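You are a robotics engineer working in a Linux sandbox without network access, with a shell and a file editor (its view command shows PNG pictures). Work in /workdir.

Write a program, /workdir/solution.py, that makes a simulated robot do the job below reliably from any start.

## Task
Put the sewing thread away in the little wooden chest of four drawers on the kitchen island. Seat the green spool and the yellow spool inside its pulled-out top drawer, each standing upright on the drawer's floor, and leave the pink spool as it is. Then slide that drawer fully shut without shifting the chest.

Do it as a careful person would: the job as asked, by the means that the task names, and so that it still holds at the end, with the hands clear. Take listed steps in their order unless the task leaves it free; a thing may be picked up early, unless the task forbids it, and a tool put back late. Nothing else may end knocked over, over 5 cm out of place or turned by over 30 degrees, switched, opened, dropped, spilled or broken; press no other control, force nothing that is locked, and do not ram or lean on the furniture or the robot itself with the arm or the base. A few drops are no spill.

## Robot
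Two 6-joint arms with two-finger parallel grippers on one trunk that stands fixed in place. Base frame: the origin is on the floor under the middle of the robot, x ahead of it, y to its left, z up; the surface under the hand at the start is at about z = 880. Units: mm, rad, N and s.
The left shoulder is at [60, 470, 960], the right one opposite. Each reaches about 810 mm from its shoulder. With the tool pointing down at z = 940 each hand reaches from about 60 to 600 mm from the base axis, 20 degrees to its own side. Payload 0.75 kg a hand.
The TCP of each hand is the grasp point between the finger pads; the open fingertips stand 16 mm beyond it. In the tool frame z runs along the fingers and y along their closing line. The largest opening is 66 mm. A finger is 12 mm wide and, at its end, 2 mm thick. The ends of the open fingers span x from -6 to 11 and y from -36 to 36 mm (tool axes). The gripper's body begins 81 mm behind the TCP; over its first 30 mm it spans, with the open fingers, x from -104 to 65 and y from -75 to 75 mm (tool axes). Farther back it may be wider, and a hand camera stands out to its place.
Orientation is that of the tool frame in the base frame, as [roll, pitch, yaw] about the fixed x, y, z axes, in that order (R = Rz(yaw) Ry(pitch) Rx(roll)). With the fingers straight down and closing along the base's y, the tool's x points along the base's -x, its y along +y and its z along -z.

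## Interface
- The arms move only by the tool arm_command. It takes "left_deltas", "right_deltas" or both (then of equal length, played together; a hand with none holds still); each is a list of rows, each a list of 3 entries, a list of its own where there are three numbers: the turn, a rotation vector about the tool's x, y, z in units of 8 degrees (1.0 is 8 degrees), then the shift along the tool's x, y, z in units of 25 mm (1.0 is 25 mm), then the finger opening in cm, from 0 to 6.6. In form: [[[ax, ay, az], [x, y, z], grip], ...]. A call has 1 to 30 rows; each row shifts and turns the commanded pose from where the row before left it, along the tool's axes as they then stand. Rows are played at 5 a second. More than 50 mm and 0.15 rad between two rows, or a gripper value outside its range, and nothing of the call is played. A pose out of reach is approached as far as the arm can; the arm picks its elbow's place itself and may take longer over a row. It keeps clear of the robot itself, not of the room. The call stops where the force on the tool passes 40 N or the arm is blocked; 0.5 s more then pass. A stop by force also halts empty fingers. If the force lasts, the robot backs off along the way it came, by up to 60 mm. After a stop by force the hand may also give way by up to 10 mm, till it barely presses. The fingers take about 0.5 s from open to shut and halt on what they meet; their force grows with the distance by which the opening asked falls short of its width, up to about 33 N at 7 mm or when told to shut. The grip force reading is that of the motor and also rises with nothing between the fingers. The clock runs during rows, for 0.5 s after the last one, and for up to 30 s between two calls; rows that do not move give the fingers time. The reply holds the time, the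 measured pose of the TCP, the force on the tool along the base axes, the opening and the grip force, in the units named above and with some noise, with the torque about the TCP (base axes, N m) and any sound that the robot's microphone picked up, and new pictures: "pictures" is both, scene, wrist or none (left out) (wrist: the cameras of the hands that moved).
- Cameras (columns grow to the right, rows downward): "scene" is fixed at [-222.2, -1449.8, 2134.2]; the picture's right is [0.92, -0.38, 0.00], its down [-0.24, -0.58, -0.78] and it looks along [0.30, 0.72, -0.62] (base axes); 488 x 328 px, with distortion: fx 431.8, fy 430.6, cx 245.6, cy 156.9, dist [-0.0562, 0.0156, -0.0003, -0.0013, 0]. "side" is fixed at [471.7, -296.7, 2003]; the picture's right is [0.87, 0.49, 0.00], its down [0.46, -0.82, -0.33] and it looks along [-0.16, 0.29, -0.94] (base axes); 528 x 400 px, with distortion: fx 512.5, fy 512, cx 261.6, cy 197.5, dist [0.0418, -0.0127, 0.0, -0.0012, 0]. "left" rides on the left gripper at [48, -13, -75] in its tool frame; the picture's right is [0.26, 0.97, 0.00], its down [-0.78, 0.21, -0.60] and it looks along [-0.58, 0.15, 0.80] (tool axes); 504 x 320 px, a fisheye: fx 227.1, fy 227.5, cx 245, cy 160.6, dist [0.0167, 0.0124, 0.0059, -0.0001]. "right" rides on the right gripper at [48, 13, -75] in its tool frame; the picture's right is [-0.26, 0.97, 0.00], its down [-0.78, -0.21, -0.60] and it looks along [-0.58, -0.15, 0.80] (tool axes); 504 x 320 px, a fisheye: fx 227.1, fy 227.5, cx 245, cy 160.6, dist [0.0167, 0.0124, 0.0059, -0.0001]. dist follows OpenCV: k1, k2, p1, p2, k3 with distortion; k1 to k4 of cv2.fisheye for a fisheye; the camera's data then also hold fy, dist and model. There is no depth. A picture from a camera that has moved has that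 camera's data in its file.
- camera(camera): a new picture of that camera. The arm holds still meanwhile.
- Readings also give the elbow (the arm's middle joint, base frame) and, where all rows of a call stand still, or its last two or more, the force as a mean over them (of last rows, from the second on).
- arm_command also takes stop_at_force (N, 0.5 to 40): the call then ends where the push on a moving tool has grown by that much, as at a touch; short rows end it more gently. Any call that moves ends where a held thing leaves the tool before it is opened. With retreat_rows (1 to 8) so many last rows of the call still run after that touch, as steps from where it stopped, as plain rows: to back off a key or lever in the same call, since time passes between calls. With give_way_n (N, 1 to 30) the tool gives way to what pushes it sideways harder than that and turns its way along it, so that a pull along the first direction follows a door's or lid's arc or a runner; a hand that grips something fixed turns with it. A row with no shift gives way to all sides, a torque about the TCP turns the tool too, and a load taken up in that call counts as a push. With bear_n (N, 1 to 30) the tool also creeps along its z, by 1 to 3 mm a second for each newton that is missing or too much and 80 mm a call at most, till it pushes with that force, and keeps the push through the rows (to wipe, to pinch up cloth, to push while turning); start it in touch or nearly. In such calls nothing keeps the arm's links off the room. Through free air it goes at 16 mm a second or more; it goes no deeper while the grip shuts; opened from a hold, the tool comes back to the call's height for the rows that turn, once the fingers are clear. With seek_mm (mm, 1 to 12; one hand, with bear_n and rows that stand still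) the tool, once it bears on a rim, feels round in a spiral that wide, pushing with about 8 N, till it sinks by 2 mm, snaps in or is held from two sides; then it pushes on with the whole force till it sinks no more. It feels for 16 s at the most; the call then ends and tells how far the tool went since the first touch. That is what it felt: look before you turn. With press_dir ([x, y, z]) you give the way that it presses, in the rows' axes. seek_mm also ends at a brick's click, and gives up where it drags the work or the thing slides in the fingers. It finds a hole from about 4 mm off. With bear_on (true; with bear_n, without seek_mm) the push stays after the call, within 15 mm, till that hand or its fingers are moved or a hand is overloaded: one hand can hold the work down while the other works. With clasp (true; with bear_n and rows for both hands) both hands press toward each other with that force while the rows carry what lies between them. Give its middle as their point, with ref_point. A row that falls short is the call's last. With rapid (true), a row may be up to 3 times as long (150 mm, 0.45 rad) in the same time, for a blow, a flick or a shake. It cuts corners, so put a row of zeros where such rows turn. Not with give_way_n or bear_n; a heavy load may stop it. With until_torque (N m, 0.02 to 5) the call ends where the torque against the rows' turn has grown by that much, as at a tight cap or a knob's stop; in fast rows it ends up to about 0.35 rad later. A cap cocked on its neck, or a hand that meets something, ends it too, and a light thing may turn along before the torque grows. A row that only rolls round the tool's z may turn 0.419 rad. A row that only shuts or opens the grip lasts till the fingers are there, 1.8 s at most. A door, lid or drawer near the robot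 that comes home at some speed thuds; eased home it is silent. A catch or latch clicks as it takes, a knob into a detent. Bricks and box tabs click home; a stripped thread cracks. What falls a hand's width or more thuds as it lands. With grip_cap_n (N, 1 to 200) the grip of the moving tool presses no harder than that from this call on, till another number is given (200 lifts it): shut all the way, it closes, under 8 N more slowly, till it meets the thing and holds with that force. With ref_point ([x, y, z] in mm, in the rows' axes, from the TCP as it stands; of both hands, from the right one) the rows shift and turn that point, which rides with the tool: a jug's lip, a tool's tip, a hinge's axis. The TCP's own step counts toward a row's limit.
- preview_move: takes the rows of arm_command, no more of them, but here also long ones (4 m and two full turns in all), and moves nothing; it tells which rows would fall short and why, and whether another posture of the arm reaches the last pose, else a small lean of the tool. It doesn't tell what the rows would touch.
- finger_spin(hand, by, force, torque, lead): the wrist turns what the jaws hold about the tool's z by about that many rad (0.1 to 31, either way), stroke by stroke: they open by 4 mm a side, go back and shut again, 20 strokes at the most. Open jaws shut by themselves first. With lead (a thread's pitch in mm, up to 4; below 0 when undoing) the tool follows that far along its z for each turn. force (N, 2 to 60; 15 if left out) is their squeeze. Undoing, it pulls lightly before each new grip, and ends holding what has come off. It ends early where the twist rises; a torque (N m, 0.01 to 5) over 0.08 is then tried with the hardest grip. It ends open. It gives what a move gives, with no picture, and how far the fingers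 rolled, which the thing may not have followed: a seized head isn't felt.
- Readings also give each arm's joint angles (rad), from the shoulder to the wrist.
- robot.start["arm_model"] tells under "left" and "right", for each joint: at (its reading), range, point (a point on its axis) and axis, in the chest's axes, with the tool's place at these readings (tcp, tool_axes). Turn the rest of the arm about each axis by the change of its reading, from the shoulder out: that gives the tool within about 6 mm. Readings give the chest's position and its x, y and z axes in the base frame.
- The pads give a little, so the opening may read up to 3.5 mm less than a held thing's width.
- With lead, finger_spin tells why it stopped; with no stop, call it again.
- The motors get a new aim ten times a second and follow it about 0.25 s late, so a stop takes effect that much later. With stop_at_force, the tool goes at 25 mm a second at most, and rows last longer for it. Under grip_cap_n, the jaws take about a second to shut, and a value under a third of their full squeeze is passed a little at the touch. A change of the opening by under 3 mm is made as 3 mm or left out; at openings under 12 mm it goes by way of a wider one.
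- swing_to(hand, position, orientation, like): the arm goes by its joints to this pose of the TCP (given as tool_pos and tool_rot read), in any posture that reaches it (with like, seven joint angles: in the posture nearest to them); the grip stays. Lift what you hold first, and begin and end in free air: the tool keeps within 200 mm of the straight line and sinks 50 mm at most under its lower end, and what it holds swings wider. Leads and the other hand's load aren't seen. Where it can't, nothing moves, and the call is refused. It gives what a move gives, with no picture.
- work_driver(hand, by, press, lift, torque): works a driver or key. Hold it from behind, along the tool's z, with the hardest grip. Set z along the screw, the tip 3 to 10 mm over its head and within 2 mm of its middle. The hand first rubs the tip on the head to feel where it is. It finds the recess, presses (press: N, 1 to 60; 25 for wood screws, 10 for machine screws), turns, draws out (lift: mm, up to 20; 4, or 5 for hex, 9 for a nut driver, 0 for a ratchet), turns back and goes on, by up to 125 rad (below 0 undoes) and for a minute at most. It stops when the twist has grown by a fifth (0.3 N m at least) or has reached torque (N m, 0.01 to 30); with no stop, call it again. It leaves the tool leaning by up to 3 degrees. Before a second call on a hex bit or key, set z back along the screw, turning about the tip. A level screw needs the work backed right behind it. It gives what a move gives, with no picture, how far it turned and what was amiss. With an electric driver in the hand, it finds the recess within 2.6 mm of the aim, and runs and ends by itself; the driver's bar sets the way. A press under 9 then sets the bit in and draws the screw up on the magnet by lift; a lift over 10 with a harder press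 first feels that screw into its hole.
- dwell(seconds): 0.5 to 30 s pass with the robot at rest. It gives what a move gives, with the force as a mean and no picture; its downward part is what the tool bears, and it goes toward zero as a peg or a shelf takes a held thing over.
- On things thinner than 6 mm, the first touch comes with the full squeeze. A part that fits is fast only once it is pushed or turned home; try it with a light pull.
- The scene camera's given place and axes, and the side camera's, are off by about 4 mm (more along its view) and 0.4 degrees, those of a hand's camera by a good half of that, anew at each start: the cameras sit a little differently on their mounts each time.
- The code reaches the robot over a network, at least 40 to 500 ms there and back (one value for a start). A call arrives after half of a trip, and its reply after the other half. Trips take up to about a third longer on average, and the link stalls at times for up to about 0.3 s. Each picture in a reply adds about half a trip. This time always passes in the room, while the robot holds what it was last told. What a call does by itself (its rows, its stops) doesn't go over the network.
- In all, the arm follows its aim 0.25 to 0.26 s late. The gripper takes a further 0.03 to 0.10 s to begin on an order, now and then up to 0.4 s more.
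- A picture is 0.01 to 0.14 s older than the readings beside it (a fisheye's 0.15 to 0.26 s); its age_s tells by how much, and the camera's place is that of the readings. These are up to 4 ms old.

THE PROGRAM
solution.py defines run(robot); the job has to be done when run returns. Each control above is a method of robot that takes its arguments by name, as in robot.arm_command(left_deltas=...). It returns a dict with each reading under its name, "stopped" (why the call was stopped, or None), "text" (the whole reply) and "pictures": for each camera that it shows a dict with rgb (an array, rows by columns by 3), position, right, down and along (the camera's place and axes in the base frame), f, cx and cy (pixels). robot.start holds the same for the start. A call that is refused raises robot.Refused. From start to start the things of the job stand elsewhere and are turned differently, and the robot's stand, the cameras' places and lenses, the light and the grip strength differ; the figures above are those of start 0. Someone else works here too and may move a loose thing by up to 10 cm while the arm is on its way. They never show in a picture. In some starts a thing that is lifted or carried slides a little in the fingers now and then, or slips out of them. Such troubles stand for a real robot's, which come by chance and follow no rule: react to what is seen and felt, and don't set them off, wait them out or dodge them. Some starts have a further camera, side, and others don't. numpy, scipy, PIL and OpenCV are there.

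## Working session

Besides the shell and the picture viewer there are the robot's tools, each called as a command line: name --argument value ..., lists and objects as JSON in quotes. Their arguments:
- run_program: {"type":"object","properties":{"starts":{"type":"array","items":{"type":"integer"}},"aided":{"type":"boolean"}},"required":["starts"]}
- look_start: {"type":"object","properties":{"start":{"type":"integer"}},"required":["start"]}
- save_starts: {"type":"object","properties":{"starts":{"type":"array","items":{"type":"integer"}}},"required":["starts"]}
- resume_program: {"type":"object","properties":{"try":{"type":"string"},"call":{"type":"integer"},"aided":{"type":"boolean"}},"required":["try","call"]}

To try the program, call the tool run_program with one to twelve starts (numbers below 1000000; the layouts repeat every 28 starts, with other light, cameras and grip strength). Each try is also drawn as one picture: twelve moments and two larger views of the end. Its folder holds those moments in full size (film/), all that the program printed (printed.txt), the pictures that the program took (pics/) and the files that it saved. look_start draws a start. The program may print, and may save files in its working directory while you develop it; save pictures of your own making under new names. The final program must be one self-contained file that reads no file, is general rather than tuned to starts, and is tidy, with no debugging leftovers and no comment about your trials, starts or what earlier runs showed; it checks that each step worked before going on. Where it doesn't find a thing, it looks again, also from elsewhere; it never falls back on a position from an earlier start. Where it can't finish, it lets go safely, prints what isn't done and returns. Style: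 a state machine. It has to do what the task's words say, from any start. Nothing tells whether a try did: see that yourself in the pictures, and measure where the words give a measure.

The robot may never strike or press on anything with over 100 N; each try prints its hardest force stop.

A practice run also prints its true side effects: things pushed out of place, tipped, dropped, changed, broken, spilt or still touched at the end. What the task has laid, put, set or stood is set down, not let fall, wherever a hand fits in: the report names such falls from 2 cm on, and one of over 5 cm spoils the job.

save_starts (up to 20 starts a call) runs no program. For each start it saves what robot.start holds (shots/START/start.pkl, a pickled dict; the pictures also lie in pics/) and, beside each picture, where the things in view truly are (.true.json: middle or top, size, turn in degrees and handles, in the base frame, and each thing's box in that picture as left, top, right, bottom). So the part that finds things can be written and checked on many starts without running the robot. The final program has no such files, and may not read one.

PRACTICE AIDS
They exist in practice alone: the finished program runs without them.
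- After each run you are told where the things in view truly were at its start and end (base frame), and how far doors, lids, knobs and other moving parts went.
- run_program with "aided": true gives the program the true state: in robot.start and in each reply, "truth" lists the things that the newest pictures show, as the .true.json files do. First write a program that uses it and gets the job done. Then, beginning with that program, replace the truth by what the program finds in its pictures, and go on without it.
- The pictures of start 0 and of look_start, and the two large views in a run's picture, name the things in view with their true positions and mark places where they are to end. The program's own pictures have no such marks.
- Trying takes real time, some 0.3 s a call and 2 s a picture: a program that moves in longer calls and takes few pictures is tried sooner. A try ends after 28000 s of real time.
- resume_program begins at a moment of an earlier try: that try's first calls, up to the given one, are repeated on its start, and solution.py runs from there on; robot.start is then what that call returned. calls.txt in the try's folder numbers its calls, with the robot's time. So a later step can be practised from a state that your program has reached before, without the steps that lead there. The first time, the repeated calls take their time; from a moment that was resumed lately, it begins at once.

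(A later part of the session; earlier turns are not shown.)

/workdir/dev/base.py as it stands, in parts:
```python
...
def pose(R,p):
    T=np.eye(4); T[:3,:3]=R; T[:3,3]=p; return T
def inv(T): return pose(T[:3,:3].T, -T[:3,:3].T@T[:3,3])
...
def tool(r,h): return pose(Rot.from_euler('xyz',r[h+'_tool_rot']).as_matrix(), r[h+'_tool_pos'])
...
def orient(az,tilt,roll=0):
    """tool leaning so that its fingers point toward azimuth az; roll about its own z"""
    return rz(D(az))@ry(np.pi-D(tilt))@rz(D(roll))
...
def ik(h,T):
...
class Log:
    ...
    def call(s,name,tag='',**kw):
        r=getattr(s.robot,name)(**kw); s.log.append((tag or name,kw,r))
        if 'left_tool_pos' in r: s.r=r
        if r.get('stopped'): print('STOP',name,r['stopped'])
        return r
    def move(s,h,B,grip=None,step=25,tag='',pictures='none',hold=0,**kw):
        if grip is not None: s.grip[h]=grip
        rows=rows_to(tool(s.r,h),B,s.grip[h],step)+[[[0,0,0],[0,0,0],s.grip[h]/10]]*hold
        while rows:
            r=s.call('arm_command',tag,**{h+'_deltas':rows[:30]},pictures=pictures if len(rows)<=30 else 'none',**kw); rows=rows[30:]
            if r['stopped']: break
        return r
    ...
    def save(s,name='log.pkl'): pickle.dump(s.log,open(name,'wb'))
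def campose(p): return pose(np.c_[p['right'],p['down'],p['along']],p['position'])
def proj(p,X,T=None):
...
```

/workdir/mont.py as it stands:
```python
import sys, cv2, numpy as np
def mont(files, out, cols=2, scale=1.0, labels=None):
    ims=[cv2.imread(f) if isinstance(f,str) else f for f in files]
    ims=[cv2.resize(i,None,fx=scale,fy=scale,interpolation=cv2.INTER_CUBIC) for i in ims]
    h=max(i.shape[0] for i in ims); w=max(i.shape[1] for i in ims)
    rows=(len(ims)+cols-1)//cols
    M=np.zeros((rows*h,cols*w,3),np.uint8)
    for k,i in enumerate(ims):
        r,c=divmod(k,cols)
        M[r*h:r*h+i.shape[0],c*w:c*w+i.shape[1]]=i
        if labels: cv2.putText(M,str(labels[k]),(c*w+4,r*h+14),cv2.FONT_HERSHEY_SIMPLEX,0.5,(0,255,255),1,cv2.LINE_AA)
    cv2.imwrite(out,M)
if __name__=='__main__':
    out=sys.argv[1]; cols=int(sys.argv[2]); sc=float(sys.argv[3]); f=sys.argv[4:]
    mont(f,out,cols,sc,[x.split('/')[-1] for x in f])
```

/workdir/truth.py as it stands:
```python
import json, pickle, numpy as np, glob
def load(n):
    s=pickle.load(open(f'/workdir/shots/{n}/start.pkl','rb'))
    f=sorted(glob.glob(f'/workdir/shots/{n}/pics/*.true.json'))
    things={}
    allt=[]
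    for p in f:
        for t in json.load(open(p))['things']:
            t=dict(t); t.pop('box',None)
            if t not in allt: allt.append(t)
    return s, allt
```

View /workdir/v/a.png

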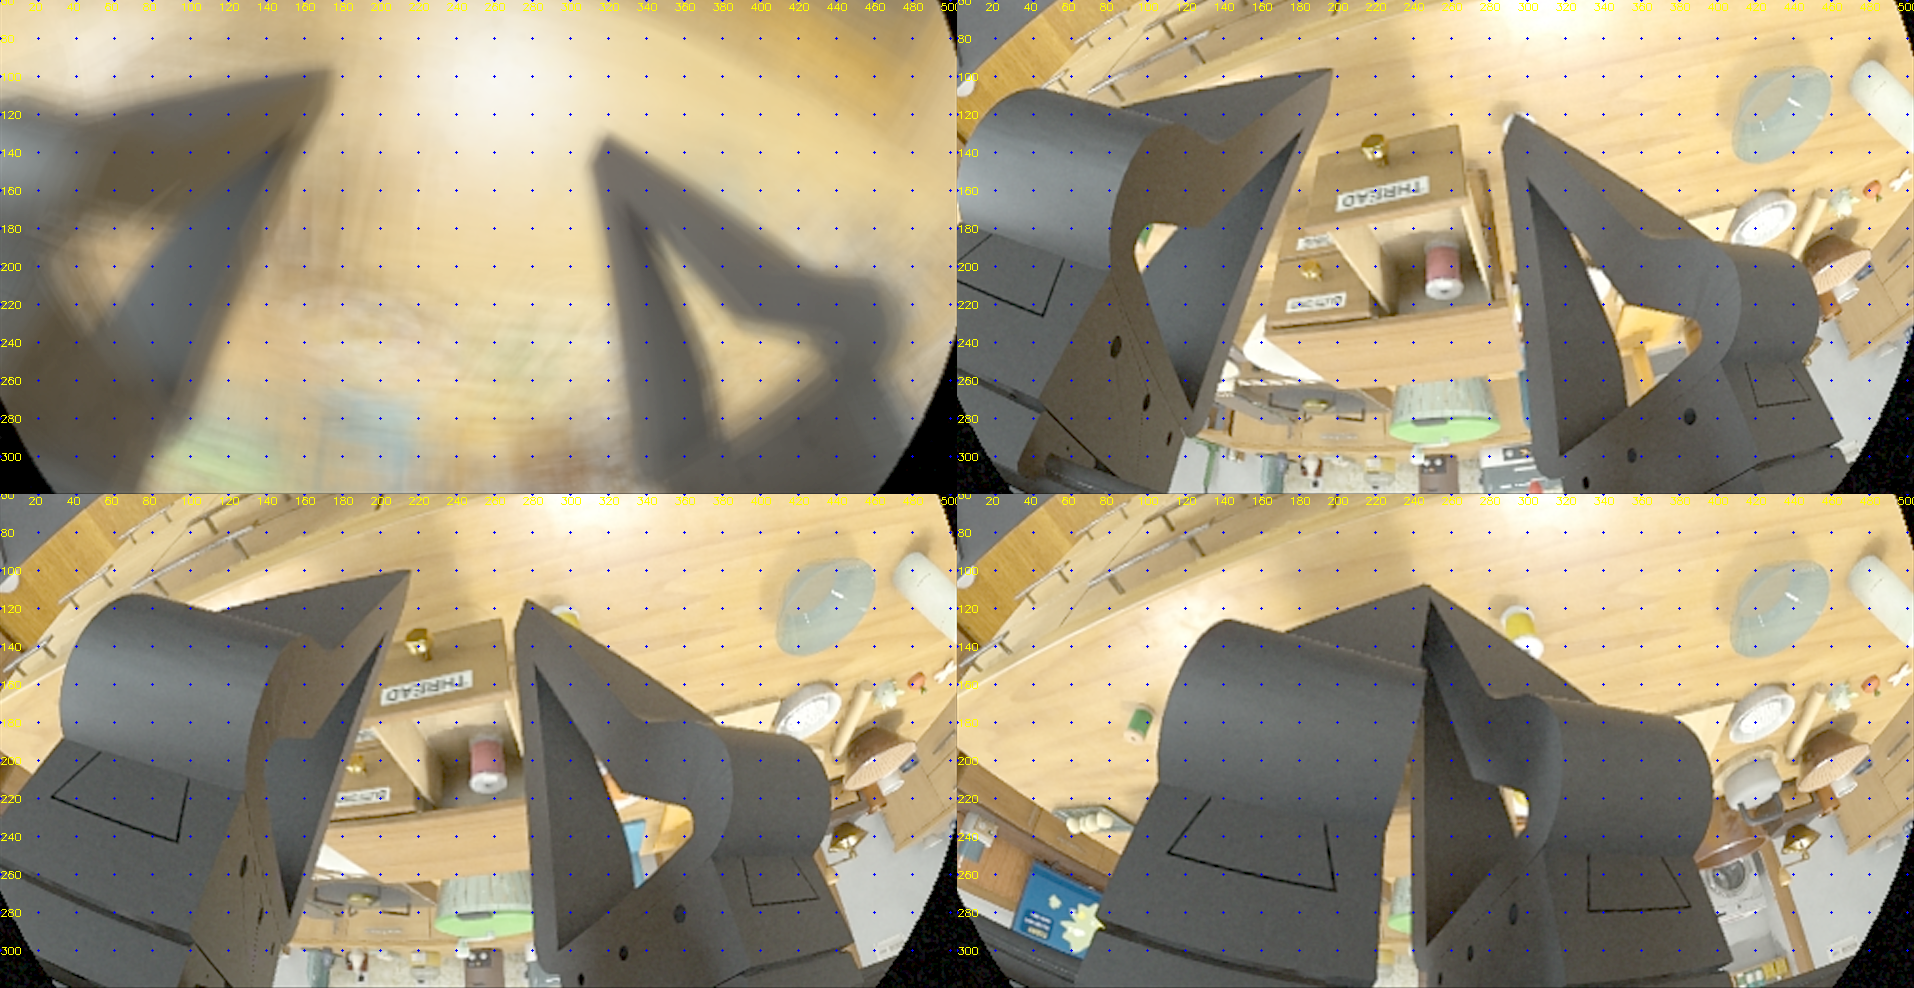

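```bash
cd /workdir; cat > dev/t3.py <<'E'
import sys; sys.path[:0]=['/workdir','/workdir/dev']
from base import *
from mont import mont
from truth import load
TC={}
for h in ('left','right'):
    Ts=[inv(tool(s,h))@campose(s['pictures'][h]) for s in (load(n)[0] for n in range(40))]
    TC[h]=np.mean(Ts,0); print(h,np.round(TC[h],4).tolist(),np.std(Ts,0).max(0))
p=load(0)[0]['pictures']['left']
ims=[]
for h,y in (('left',33),('left',-33),('right',-33)):
    s=7.
    u,v=np.meshgrid(np.arange(-40*s,45*s)/s,np.arange(-90*s,25*s)/s)
    X=np.stack([u,0*u+y,v],-1)
    uv=proj(p,X,TC[h]).astype(np.float32)
    im=cv2.remap(cv2.imread(f'/workdir/v/mean_{h}.png'),uv[...,0],uv[...,1],cv2.INTER_CUBIC)
    im=(255*(im/255.)**0.55).astype(np.uint8)
    for a in range(-40,45,10):
        for b in range(-90,25,10): cv2.circle(im,(int((a+40)*s),int((b+90)*s)),2,(0,0,255) if a==0 or b==0 else (255,255,0),-1)
    ims.append(im)
mont(ims,'/workdir/v/a.png',3)
E
python3 dev/t3.py
```

```text
left [[0.2561, -0.7758, -0.5766, 47.6482], [0.9667, 0.2055, 0.1528, -12.6243], [-0.0, -0.5965, 0.8026, -74.113], [0.0, 0.0, 0.0, 1.0]] [0.   0.   0.   0.23]
right [[-0.2559, -0.776, -0.5765, 47.6339], [0.9667, -0.2053, -0.1528, 12.6822], [0.0002, -0.5964, 0.8027, -74.1621], [0.0, 0.0, 0.0, 1.0]] [0.   0.   0.   0.38]
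```

View /workdir/v/a.png

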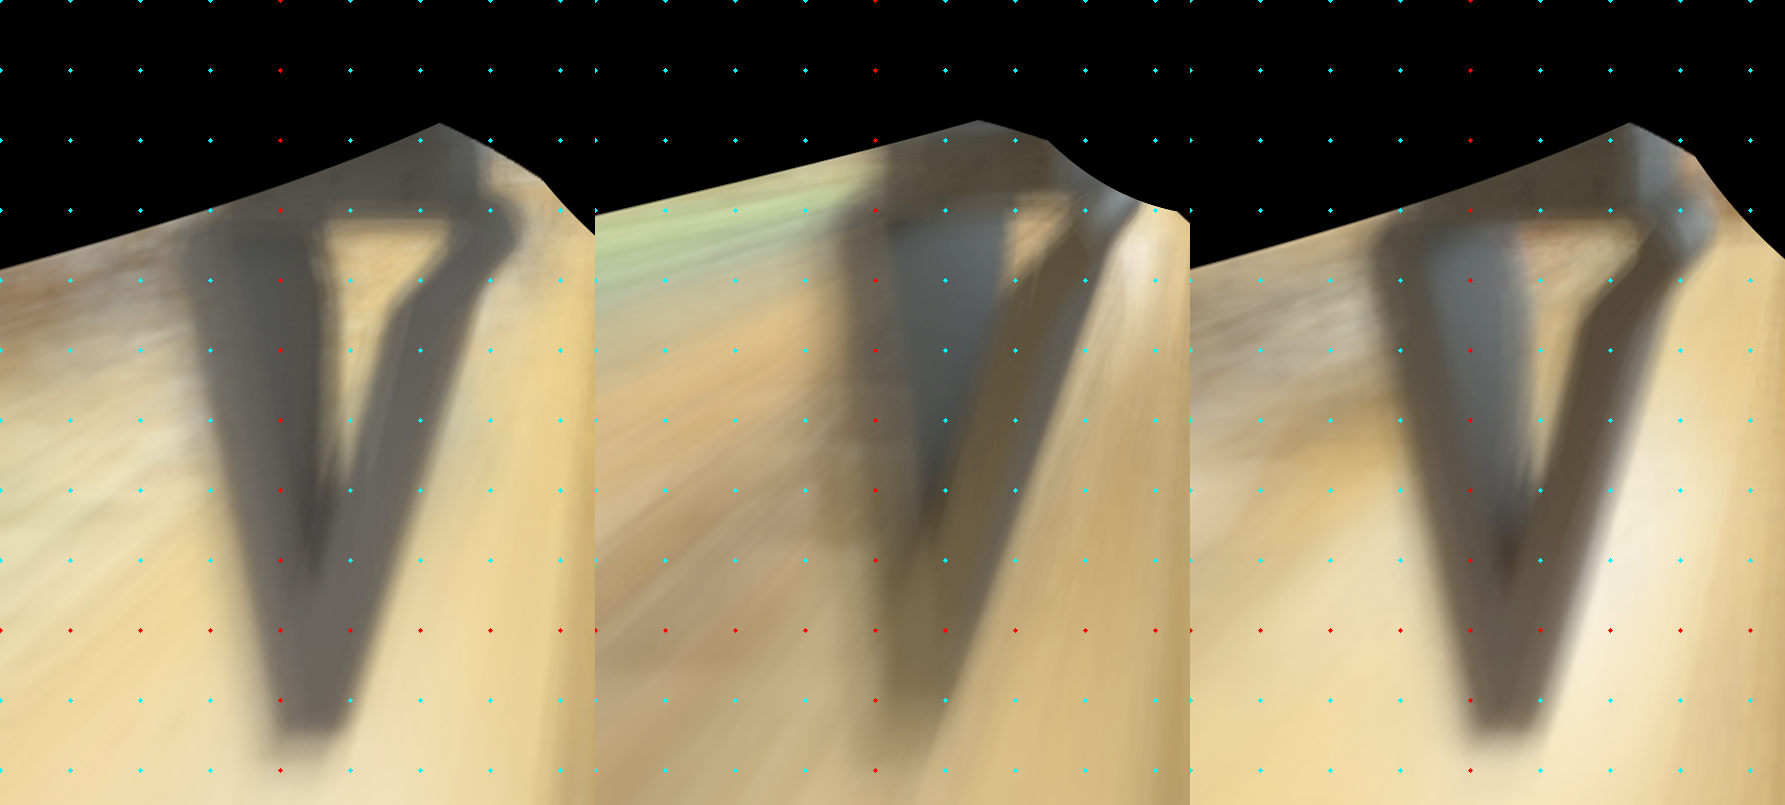

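```bash
cd /workdir; cat > dev/ex3.py <<'E'
def run(robot):
    L=Log(robot)
    things=robot.start['truth']
    c=np.array([t for t in things if 'chest' in t['name']][0]['centre'])
    o=np.array([c[0]-80,c[1],880])
    rng=np.random.default_rng(int(abs(robot.start['left_tool_pos'][1])*10))
    def go(h,B,grip=66,pic=True,twice=True):
        if ik(h,B) is None: print('no ik',h,B[:3,3]); return
        L.move(h,B,grip,hold=1)
        if twice: L.move(h,B,hold=1)
        if pic: L.call('camera',camera=h)
    try:
        go('right',pose(orient(30,10),[280,-330,1130]),pic=False,twice=False)
        go('left',pose(orient(-30,5),[300,130,1150]))
        views=[((-130,60,220),-20,10,0),((-130,80,200),-45,20,-30),((-90,70,190),-55,20,-45),((-90,60,180),-55,20,-20),((-80,70,180),-50,20,0),((-130,70,170),-10,20,0),((-100,90,200),-50,15,-50),
               ((-60,200,160),-80,20,0),((-60,170,60),-85,35,0),((-100,230,70),-60,10,0),((40,230,70),-100,30,0),((-130,200,200),-30,5,0),((-130,60,220),-20,10,0)]
        for p,az,tilt,roll in views: go('left',pose(orient(az,tilt,roll),o+p),twice=rng.random()<.5)
        go('left',pose(orient(-30,10),[280,330,1130]),pic=False,twice=False)
        go('right',pose(orient(30,5),[300,-130,1150]))
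        views=[((-140,-150,200),40,10,0),((-150,-60,190),30,20,0),((-110,-20,200),55,30,30),((-90,30,190),55,40,30),((-100,-120,160),55,15,0),((-100,-130,60),55,25,0),((-60,-220,70),60,10,0),((40,-230,70),90,30,0),((-140,-150,200),40,10,0)]
        for p,az,tilt,roll in views: go('right',pose(orient(az,tilt,roll),o+p),twice=rng.random()<.5)
    finally:
        L.save()
E
cat dev/base.py dev/ex3.py > solution.py
```

```text
(no output)
```

run_program --starts '[11,12,14,19,25,26]' --aided true

```text
start 11: the program ran to its end; ended at 80 s after 63 calls; force stops 0; side effects: none; picture: runs/005_start11/film.png
truly, at the start (base frame, mm): thread spool middle [331.0, -281.0, 901.0], turned 100.0 degrees; thread drawer top [381.0, 50.0, 959.0], turned -90.0 degrees; thread spool middle [387.0, 235.0, 901.0], turned 30.0 degrees; thread drawer middle [357.0, 50.0, 976.0], slid to 112.0 (shut 0.0, open 112.0); thread spool middle [421.0, 58.0, 981.0], turned -180.0 degrees; buttons drawer middle [469.0, -50.0, 976.0], slid to 0.0 (shut 0.0, open 112.0); pegs drawer middle [469.0, 50.0, 911.0], slid to 0.0 (shut 0.0, open 112.0); coins drawer middle [469.0, -50.0, 911.0], slid to 0.0 (shut 0.0, open 112.0); little sewing chest middle [500.0, 0.0, 953.0], turned -90.0 degrees; ice dish middle [400.0, 400.0, 898.0], turned 90.0 degrees; seasoning top drawer middle [388.0, 220.0, 729.0], slid to 0.0 (shut 0.0, open 276.0); tableware top drawer middle [390.0, -220.0, 748.0], slid to 0.0 (shut 0.0, open 276.0); mandarin half middle [680.0, 188.0, 902.0], turned 90.0 degrees; yuzu half middle [680.0, 132.0, 902.0], turned 90.0 degrees; small plate middle [680.0, 160.0, 891.0], turned 90.0 degrees; pickling cucumber middle [671.0, 299.0, 903.0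], turned 90.0 degrees
truly, at the end (base frame, mm): thread spool middle [331.0, -281.0, 901.0], turned 100.0 degrees; thread drawer top [381.0, 50.0, 959.0], turned -90.0 degrees; thread spool middle [387.0, 235.0, 901.0], turned 30.0 degrees; thread drawer middle [357.0, 50.0, 976.0], slid to 112.0 (shut 0.0, open 112.0); buttons drawer middle [469.0, -50.0, 976.0], slid to 0.0 (shut 0.0, open 112.0); thread spool middle [421.0, 58.0, 981.0], turned -180.0 degrees; ice dish middle [400.0, 400.0, 898.0], turned 90.0 degrees; coins drawer middle [469.0, -50.0, 911.0], slid to 0.0 (shut 0.0, open 112.0); little sewing chest middle [500.0, 0.0, 953.0], turned -90.0 degrees; pegs drawer middle [469.0, 50.0, 911.0], slid to 0.0 (shut 0.0, open 112.0); white radish piece middle [400.0, 550.0, 930.0], turned 90.0 degrees; tableware top drawer middle [390.0, -220.0, 748.0], slid to 0.0 (shut 0.0, open 276.0); vacuum pump middle [388.0, 700.0, 1039.0], slid to -0.0 (shut 0.0, open 34.0); noodle bowl middle [645.0, -200.0, 921.0], turned 90.0 degrees; lettuce heart middle [644.0, -212.0, 899.0], turned 89.0 degrees; vacuum keeper lid middle [402.0, 700.0, 975.0], turned to -0.0 degrees (shut 0.0, open 100.0)
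truly, parts that move: thread drawer slides from 0 (shut) to 112 (open) mm: 112 at the start, 112 to 112 on the way, 112 at the end; buttons drawer slides from 0 (shut) to 112 (open) mm: 0 at the start, 0 to 0 on the way, 0 at the end; pegs drawer slides from 0 (shut) to 112 (open) mm: 0 at the start, 0 to 0 on the way, 0 at the end; coins drawer slides from 0 (shut) to 112 (open) mm: 0 at the start, 0 to 0 on the way, 0 at the end; seasoning top drawer slides from 0 (shut) to 276 (open) mm: 0 at the start, 0 to 0 on the way, 0 at the end; tableware top drawer slides from 0 (shut) to 276 (open) mm: 0 at the start, 0 to 0 on the way, 0 at the end; vacuum pump slides from 0 (shut) to 34 (open) mm: -0 at the start, -0 to -0 on the way, -0 at the end; vacuum keeper lid turns from 0 (shut) to 100 (open) degrees: -0 at the start, -0 to -0 on the way, -0 at the end

start 12: the program ran to its end; ended at 69 s after 64 calls; force stops 0; side effects: none; picture: runs/005_start12/film.png
truly, at the start (base frame, mm): thread spool middle [430.0, -197.0, 901.0], turned 1.0 degrees; thread drawer top [381.0, 50.0, 959.0], turned -90.0 degrees; thread spool middle [442.0, 248.0, 901.0], turned 100.0 degrees; thread drawer middle [357.0, 50.0, 976.0], slid to 112.0 (shut 0.0, open 112.0); thread spool middle [421.0, 58.0, 981.0], turned 180.0 degrees; buttons drawer middle [469.0, -50.0, 976.0], slid to 0.0 (shut 0.0, open 112.0); coins drawer middle [469.0, -50.0, 911.0], slid to 0.0 (shut 0.0, open 112.0); little sewing chest middle [500.0, 0.0, 953.0], turned -90.0 degrees; pegs drawer middle [469.0, 50.0, 911.0], slid to 0.0 (shut 0.0, open 112.0); ice dish middle [400.0, 400.0, 898.0], turned 90.0 degrees; tableware top drawer middle [390.0, -220.0, 748.0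], slid to 0.0 (shut 0.0, open 276.0); seasoning top drawer middle [388.0, 220.0, 729.0], slid to 0.0 (shut 0.0, open 276.0); lettuce heart middle [644.0, -177.0, 898.0], turned 83.0 degrees; noodle bowl middle [645.0, -200.0, 921.0], turned 90.0 degrees; white radish piece middle [400.0, 550.0, 930.0], turned 90.0 degrees; mandarin half middle [680.0, 188.0, 902.0], turned 90.0 degrees
truly, at the end (base frame, mm): thread spool middle [430.0, -197.0, 901.0], turned 1.0 degrees; thread drawer top [381.0, 50.0, 959.0], turned -90.0 degrees; thread spool middle [389.0, 267.0, 901.0], turned 101.0 degrees; thread drawer middle [357.0, 50.0, 976.0], slid to 112.0 (shut 0.0, open 112.0); buttons drawer middle [469.0, -50.0, 976.0], slid to 0.0 (shut 0.0, open 112.0); thread spool middle [421.0, 58.0, 981.0], turned 180.0 degrees; coins drawer middle [469.0, -50.0, 911.0], slid to 0.0 (shut 0.0, open 112.0); ice dish middle [400.0, 400.0, 898.0], turned 90.0 degrees; little sewing chest middle [500.0, 0.0, 953.0], turned -90.0 degrees; pegs drawer middle [469.0, 50.0, 911.0], slid to 0.0 (shut 0.0, open 112.0); white radish piece middle [400.0, 550.0, 930.0], turned 90.0 degrees; tableware top drawer middle [390.0, -220.0, 748.0], slid to 0.0 (shut 0.0, open 276.0); vacuum pump middle [388.0, 700.0, 1039.0], slid to -0.0 (shut 0.0, open 34.0); noodle bowl middle [645.0, -200.0, 921.0], turned 90.0 degrees; lettuce heart middle [644.0, -177.0, 898.0], turned 83.0 degrees; lettuce heart middle [644.0, -212.0, 899.0], turned 89.0 degrees
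truly, parts that move: thread drawer slides from 0 (shut) to 112 (open) mm: 112 at the start, 112 to 112 on the way, 112 at the end; buttons drawer slides from 0 (shut) to 112 (open) mm: 0 at the start, 0 to 0 on the way, 0 at the end; coins drawer slides from 0 (shut) to 112 (open) mm: 0 at the start, 0 to 0 on the way, 0 at the end; pegs drawer slides from 0 (shut) to 112 (open) mm: 0 at the start, 0 to 0 on the way, 0 at the end; tableware top drawer slides from 0 (shut) to 276 (open) mm: 0 at the start, 0 to 0 on the way, 0 at the end; seasoning top drawer slides from 0 (shut) to 276 (open) mm: 0 at the start, 0 to 0 on the way, 0 at the end; vacuum pump slides from 0 (shut) to 34 (open) mm: -0 at the start, -0 to -0 on the way, -0 at the end; vacuum keeper lid turns from 0 (shut) to 100 (open) degrees: -0 at the start, -0 to -0 on the way, -0 at the end

start 14: the program ran to its end; ended at 66 s after 64 calls; force stops 0; side effects: none; picture: runs/005_start14/film.png
truly, at the start (base frame, mm): thread spool middle [344.0, -367.0, 901.0], turned -130.0 degrees; thread drawer top [381.0, 0.0, 959.0], turned -90.0 degrees; thread spool middle [386.0, 196.0, 901.0], turned -116.0 degrees; thread drawer middle [357.0, 0.0, 976.0], slid to 112.0 (shut 0.0, open 112.0); thread spool middle [421.0, 8.0, 981.0], turned -180.0 degrees; buttons drawer middle [469.0, -100.0, 976.0], slid to 0.0 (shut 0.0, open 112.0); coins drawer middle [469.0, -100.0, 911.0], slid to 0.0 (shut 0.0, open 112.0); little sewing chest middle [500.0, -50.0, 953.0], turned -90.0 degrees; pegs drawer middle [469.0, 0.0, 911.0], slid to 0.0 (shut 0.0, open 112.0); ice dish middle [400.0, 350.0, 898.0], turned 90.0 degrees; tableware top drawer middle [390.0, -270.0,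 748.0], slid to 0.0 (shut 0.0, open 276.0); seasoning top drawer middle [388.0, 170.0, 729.0], slid to 0.0 (shut 0.0, open 276.0); lettuce heart middle [644.0, -227.0, 898.0], turned 83.0 degrees; noodle bowl middle [645.0, -250.0, 921.0], turned 90.0 degrees
truly, at the end (base frame, mm): thread spool middle [344.0, -367.0, 901.0], turned -130.0 degrees; thread drawer top [381.0, 0.0, 959.0], turned -90.0 degrees; thread spool middle [417.0, 149.0, 901.0], turned -115.0 degrees; thread drawer middle [357.0, 0.0, 976.0], slid to 112.0 (shut 0.0, open 112.0); buttons drawer middle [469.0, -100.0, 976.0], slid to 0.0 (shut 0.0, open 112.0); ice dish middle [400.0, 350.0, 898.0], turned 90.0 degrees; thread spool middle [421.0, 8.0, 981.0], turned -180.0 degrees; coins drawer middle [469.0, -100.0, 911.0], slid to 0.0 (shut 0.0, open 112.0); white radish piece middle [400.0, 500.0, 930.0], turned 90.0 degrees; little sewing chest middle [500.0, -50.0, 953.0], turned -90.0 degrees; pegs drawer middle [469.0, 0.0, 911.0], slid to 0.0 (shut 0.0, open 112.0); tableware top drawer middle [390.0, -270.0, 748.0], slid to 0.0 (shut 0.0, open 276.0); vacuum pump middle [388.0, 650.0, 1039.0], slid to -0.0 (shut 0.0, open 34.0); vacuum keeper lid middle [402.0, 650.0, 975.0], turned to -0.0 degrees (shut 0.0, open 100.0); noodle bowl middle [645.0, -250.0, 921.0], turned 90.0 degrees; lettuce heart middle [644.0, -227.0, 898.0], turned 83.0 degrees
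truly, parts that move: thread drawer slides from 0 (shut) to 112 (open) mm: 112 at the start, 112 to 112 on the way, 112 at the end; buttons drawer slides from 0 (shut) to 112 (open) mm: 0 at the start, 0 to 0 on the way, 0 at the end; coins drawer slides from 0 (shut) to 112 (open) mm: 0 at the start, 0 to 0 on the way, 0 at the end; pegs drawer slides from 0 (shut) to 112 (open) mm: 0 at the start, 0 to 0 on the way, 0 at the end; tableware top drawer slides from 0 (shut) to 276 (open) mm: 0 at the start, 0 to 0 on the way, 0 at the end; seasoning top drawer slides from 0 (shut) to 276 (open) mm: 0 at the start, 0 to 0 on the way, 0 at the end; vacuum pump slides from 0 (shut) to 34 (open) mm: -0 at the start, -0 to -0 on the way, -0 at the end; vacuum keeper lid turns from 0 (shut) to 100 (open) degrees: -0 at the start, -0 to -0 on the way, -0 at the end

start 19: the program ran to its end; ended at 66 s after 63 calls; force stops 0; side effects: none; picture: runs/005_start19/film.png
truly, at the start (base frame, mm): thread spool middle [343.0, -108.0, 901.0], turned -95.0 degrees; thread spool middle [429.0, 265.0, 901.0], turned -58.0 degrees; thread drawer middle [357.0, 100.0, 976.0], slid to 112.0 (shut 0.0, open 112.0); thread spool middle [421.0, 108.0, 981.0], turned 180.0 degrees; buttons drawer middle [469.0, 0.0, 976.0], slid to 0.0 (shut 0.0, open 112.0); pegs drawer middle [469.0, 100.0, 911.0], slid to 0.0 (shut 0.0, open 112.0); coins drawer middle [469.0, 0.0, 911.0], slid to 0.0 (shut 0.0, open 112.0); little sewing chest middle [500.0, 50.0, 953.0], turned -90.0 degrees; ice dish middle [400.0, 450.0, 898.0], turned 90.0 degrees; tableware top drawer middle [390.0, -170.0, 748.0], slid to 0.0 (shut 0.0, open 276.0); seasoning top drawer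 middle [388.0, 270.0, 729.0], slid to 0.0 (shut 0.0, open 276.0); noodle bowl middle [645.0, -150.0, 921.0], turned 90.0 degrees; lettuce heart middle [644.0, -127.0, 898.0], turned 83.0 degrees; yuzu half middle [680.0, 182.0, 902.0], turned 90.0 degrees; lettuce heart middle [644.0, -162.0, 899.0], turned 89.0 degrees; mandarin half middle [680.0, 238.0, 902.0], turned 90.0 degrees
truly, at the end (base frame, mm): thread spool middle [395.0, -131.0, 901.0], turned -94.0 degrees; thread drawer top [381.0, 100.0, 959.0], turned -90.0 degrees; thread spool middle [429.0, 265.0, 901.0], turned -58.0 degrees; thread drawer middle [357.0, 100.0, 976.0], slid to 112.0 (shut 0.0, open 112.0); buttons drawer middle [469.0, 0.0, 976.0], slid to 0.0 (shut 0.0, open 112.0); thread spool middle [421.0, 108.0, 981.0], turned 180.0 degrees; coins drawer middle [469.0, 0.0, 911.0], slid to 0.0 (shut 0.0, open 112.0); ice dish middle [400.0, 450.0, 898.0], turned 90.0 degrees; little sewing chest middle [500.0, 50.0, 953.0], turned -90.0 degrees; pegs drawer middle [469.0, 100.0, 911.0], slid to 0.0 (shut 0.0, open 112.0); white radish piece middle [400.0, 600.0, 930.0], turned 90.0 degrees; tableware top drawer middle [390.0, -170.0, 748.0], slid to 0.0 (shut 0.0, open 276.0); seasoning top drawer middle [388.0, 270.0, 729.0], slid to 0.0 (shut 0.0, open 276.0); noodle bowl middle [645.0, -150.0, 921.0], turned 90.0 degrees; lettuce heart middle [644.0, -162.0, 899.0], turned 89.0 degrees; pickling cucumber middle [671.0, 348.0, 903.0], turned 90.0 degrees
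truly, parts that move: thread drawer slides from 0 (shut) to 112 (open) mm: 112 at the start, 112 to 112 on the way, 112 at the end; buttons drawer slides from 0 (shut) to 112 (open) mm: 0 at the start, 0 to 0 on the way, 0 at the end; pegs drawer slides from 0 (shut) to 112 (open) mm: 0 at the start, 0 to 0 on the way, 0 at the end; coins drawer slides from 0 (shut) to 112 (open) mm: 0 at the start, 0 to 0 on the way, 0 at the end; tableware top drawer slides from 0 (shut) to 276 (open) mm: 0 at the start, 0 to 0 on the way, 0 at the end; seasoning top drawer slides from 0 (shut) to 276 (open) mm: 0 at the start, 0 to 0 on the way, 0 at the end; vacuum pump slides from 0 (shut) to 34 (open) mm: -0 at the start, -0 to -0 on the way, -0 at the end; tableware second drawer slides from 0 (shut) to 276 (open) mm: 0 at the start, 0 to 0 on the way, 0 at the end

start 25: the program ran to its end; ended at 71 s after 65 calls; force stops 0; side effects: none; picture: runs/005_start25/film.png
truly, at the start (base frame, mm): thread spool middle [291.0, -24.0, 901.0], turned -116.0 degrees; thread drawer top [381.0, 100.0, 959.0], turned -90.0 degrees; thread spool middle [345.0, 312.0, 901.0], turned -23.0 degrees; thread drawer middle [357.0, 100.0, 976.0], slid to 112.0 (shut 0.0, open 112.0); thread spool middle [421.0, 108.0, 981.0], turned 180.0 degrees; ice dish middle [400.0, 450.0, 898.0], turned 90.0 degrees; pegs drawer middle [469.0, 100.0, 911.0], slid to 0.0 (shut 0.0, open 112.0); little sewing chest middle [500.0, 50.0, 953.0], turned -90.0 degrees; buttons drawer middle [469.0, 0.0, 976.0], slid to 0.0 (shut 0.0, open 112.0); white radish piece middle [400.0, 600.0, 930.0], turned 90.0 degrees; coins drawer middle [469.0, 0.0, 911.0], slid to 0.0 (shut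 0.0, open 112.0); seasoning top drawer middle [388.0, 270.0, 729.0], slid to 0.0 (shut 0.0, open 276.0); takoyaki dumpling middle [618.0, -614.0, 898.0], turned 92.0 degrees; pickling cucumber middle [671.0, 348.0, 903.0], turned 90.0 degrees; clay hot pot middle [655.0, -390.0, 915.0], turned 90.0 degrees; mandarin half middle [680.0, 238.0, 902.0], turned 90.0 degrees
truly, at the end (base frame, mm): thread spool middle [291.0, -24.0, 901.0], turned -116.0 degrees; thread drawer top [381.0, 100.0, 959.0], turned -90.0 degrees; thread spool middle [338.0, 322.0, 901.0], turned -24.0 degrees; thread drawer middle [357.0, 100.0, 976.0], slid to 112.0 (shut 0.0, open 112.0); buttons drawer middle [469.0, 0.0, 976.0], slid to 0.0 (shut 0.0, open 112.0); thread spool middle [421.0, 108.0, 981.0], turned 180.0 degrees; coins drawer middle [469.0, 0.0, 911.0], slid to 0.0 (shut 0.0, open 112.0); ice dish middle [400.0, 450.0, 898.0], turned 90.0 degrees; little sewing chest middle [500.0, 50.0, 953.0], turned -90.0 degrees; pegs drawer middle [469.0, 100.0, 911.0], slid to 0.0 (shut 0.0, open 112.0); white radish piece middle [400.0, 600.0, 930.0], turned 90.0 degrees; tableware top drawer middle [390.0, -170.0, 748.0], slid to 0.0 (shut 0.0, open 276.0); noodle bowl middle [645.0, -150.0, 921.0], turned 90.0 degrees; lettuce heart middle [644.0, -127.0, 898.0], turned 83.0 degrees; seasoning top drawer middle [388.0, 270.0, 729.0], slid to 0.0 (shut 0.0, open 276.0); lettuce heart middle [644.0, -162.0, 899.0], turned 89.0 degrees
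truly, parts that move: thread drawer slides from 0 (shut) to 112 (open) mm: 112 at the start, 112 to 112 on the way, 112 at the end; pegs drawer slides from 0 (shut) to 112 (open) mm: 0 at the start, 0 to 0 on the way, 0 at the end; buttons drawer slides from 0 (shut) to 112 (open) mm: 0 at the start, 0 to 0 on the way, 0 at the end; coins drawer slides from 0 (shut) to 112 (open) mm: 0 at the start, 0 to 0 on the way, 0 at the end; seasoning top drawer slides from 0 (shut) to 276 (open) mm: 0 at the start, 0 to 0 on the way, 0 at the end; tableware top drawer slides from 0 (shut) to 276 (open) mm: 0 at the start, 0 to 0 on the way, 0 at the end; seasoning middle drawer slides from 0 (shut) to 276 (open) mm: 0 at the start, 0 to 0 on the way, 0 at the end; tableware second drawer slides from 0 (shut) to 276 (open) mm: 0 at the start, 0 to 0 on the way, 0 at the end

start 26: the program ran to its end; ended at 74 s after 64 calls; force stops 0; side effects: none; picture: runs/005_start26/film.png
truly, at the start (base frame, mm): thread spool middle [344.0, -232.0, 901.0], turned 166.0 degrees; thread drawer top [381.0, 50.0, 959.0], turned -90.0 degrees; thread spool middle [361.0, 182.0, 901.0], turned -149.0 degrees; thread drawer middle [357.0, 50.0, 976.0], slid to 112.0 (shut 0.0, open 112.0); thread spool middle [421.0, 58.0, 981.0], turned 180.0 degrees; buttons drawer middle [469.0, -50.0, 976.0], slid to 0.0 (shut 0.0, open 112.0); button middle [493.0, -50.0, 962.0], turned -180.0 degrees; pegs drawer middle [469.0, 50.0, 911.0], slid to 0.0 (shut 0.0, open 112.0); coins drawer middle [469.0, -50.0, 911.0], slid to 0.0 (shut 0.0, open 112.0); little sewing chest middle [500.0, 0.0, 953.0], turned -90.0 degrees; ice dish middle [400.0, 400.0, 898.0],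 turned 90.0 degrees; seasoning top drawer middle [388.0, 220.0, 729.0], slid to 0.0 (shut 0.0, open 276.0); tableware top drawer middle [390.0, -220.0, 748.0], slid to 0.0 (shut 0.0, open 276.0); mandarin half middle [680.0, 188.0, 902.0], turned 90.0 degrees; yuzu half middle [680.0, 132.0, 902.0], turned 90.0 degrees; white radish piece middle [400.0, 550.0, 930.0], turned 90.0 degrees
truly, at the end (base frame, mm): thread spool middle [344.0, -232.0, 901.0], turned 166.0 degrees; thread drawer top [381.0, 50.0, 959.0], turned -90.0 degrees; thread spool middle [361.0, 182.0, 901.0], turned -149.0 degrees; thread drawer middle [357.0, 50.0, 976.0], slid to 112.0 (shut 0.0, open 112.0); buttons drawer middle [469.0, -50.0, 976.0], slid to 0.0 (shut 0.0, open 112.0); ice dish middle [400.0, 400.0, 898.0], turned 90.0 degrees; thread spool middle [421.0, 58.0, 981.0], turned 180.0 degrees; coins drawer middle [469.0, -50.0, 911.0], slid to 0.0 (shut 0.0, open 112.0); little sewing chest middle [500.0, 0.0, 953.0], turned -90.0 degrees; white radish piece middle [400.0, 550.0, 930.0], turned 90.0 degrees; pegs drawer middle [469.0, 50.0, 911.0], slid to 0.0 (shut 0.0, open 112.0); tableware top drawer middle [390.0, -220.0, 748.0], slid to 0.0 (shut 0.0, open 276.0); noodle bowl middle [645.0, -200.0, 921.0], turned 90.0 degrees; lettuce heart middle [644.0, -177.0, 898.0], turned 83.0 degrees; lettuce heart middle [644.0, -212.0, 899.0], turned 89.0 degrees; seasoning top drawer middle [388.0, 220.0, 729.0], slid to 0.0 (shut 0.0, open 276.0)
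truly, parts that move: thread drawer slides from 0 (shut) to 112 (open) mm: 112 at the start, 112 to 112 on the way, 112 at the end; buttons drawer slides from 0 (shut) to 112 (open) mm: 0 at the start, 0 to 0 on the way, 0 at the end; pegs drawer slides from 0 (shut) to 112 (open) mm: 0 at the start, 0 to 0 on the way, 0 at the end; coins drawer slides from 0 (shut) to 112 (open) mm: 0 at the start, 0 to 0 on the way, 0 at the end; seasoning top drawer slides from 0 (shut) to 276 (open) mm: 0 at the start, 0 to 0 on the way, 0 at the end; tableware top drawer slides from 0 (shut) to 276 (open) mm: 0 at the start, 0 to 0 on the way, 0 at the end; vacuum keeper lid turns from 0 (shut) to 100 (open) degrees: -0 at the start, -0 to -0 on the way, -0 at the end; vacuum pump slides from 0 (shut) to 34 (open) mm: -0 at the start, -0 to -0 on the way, -0 at the end
```

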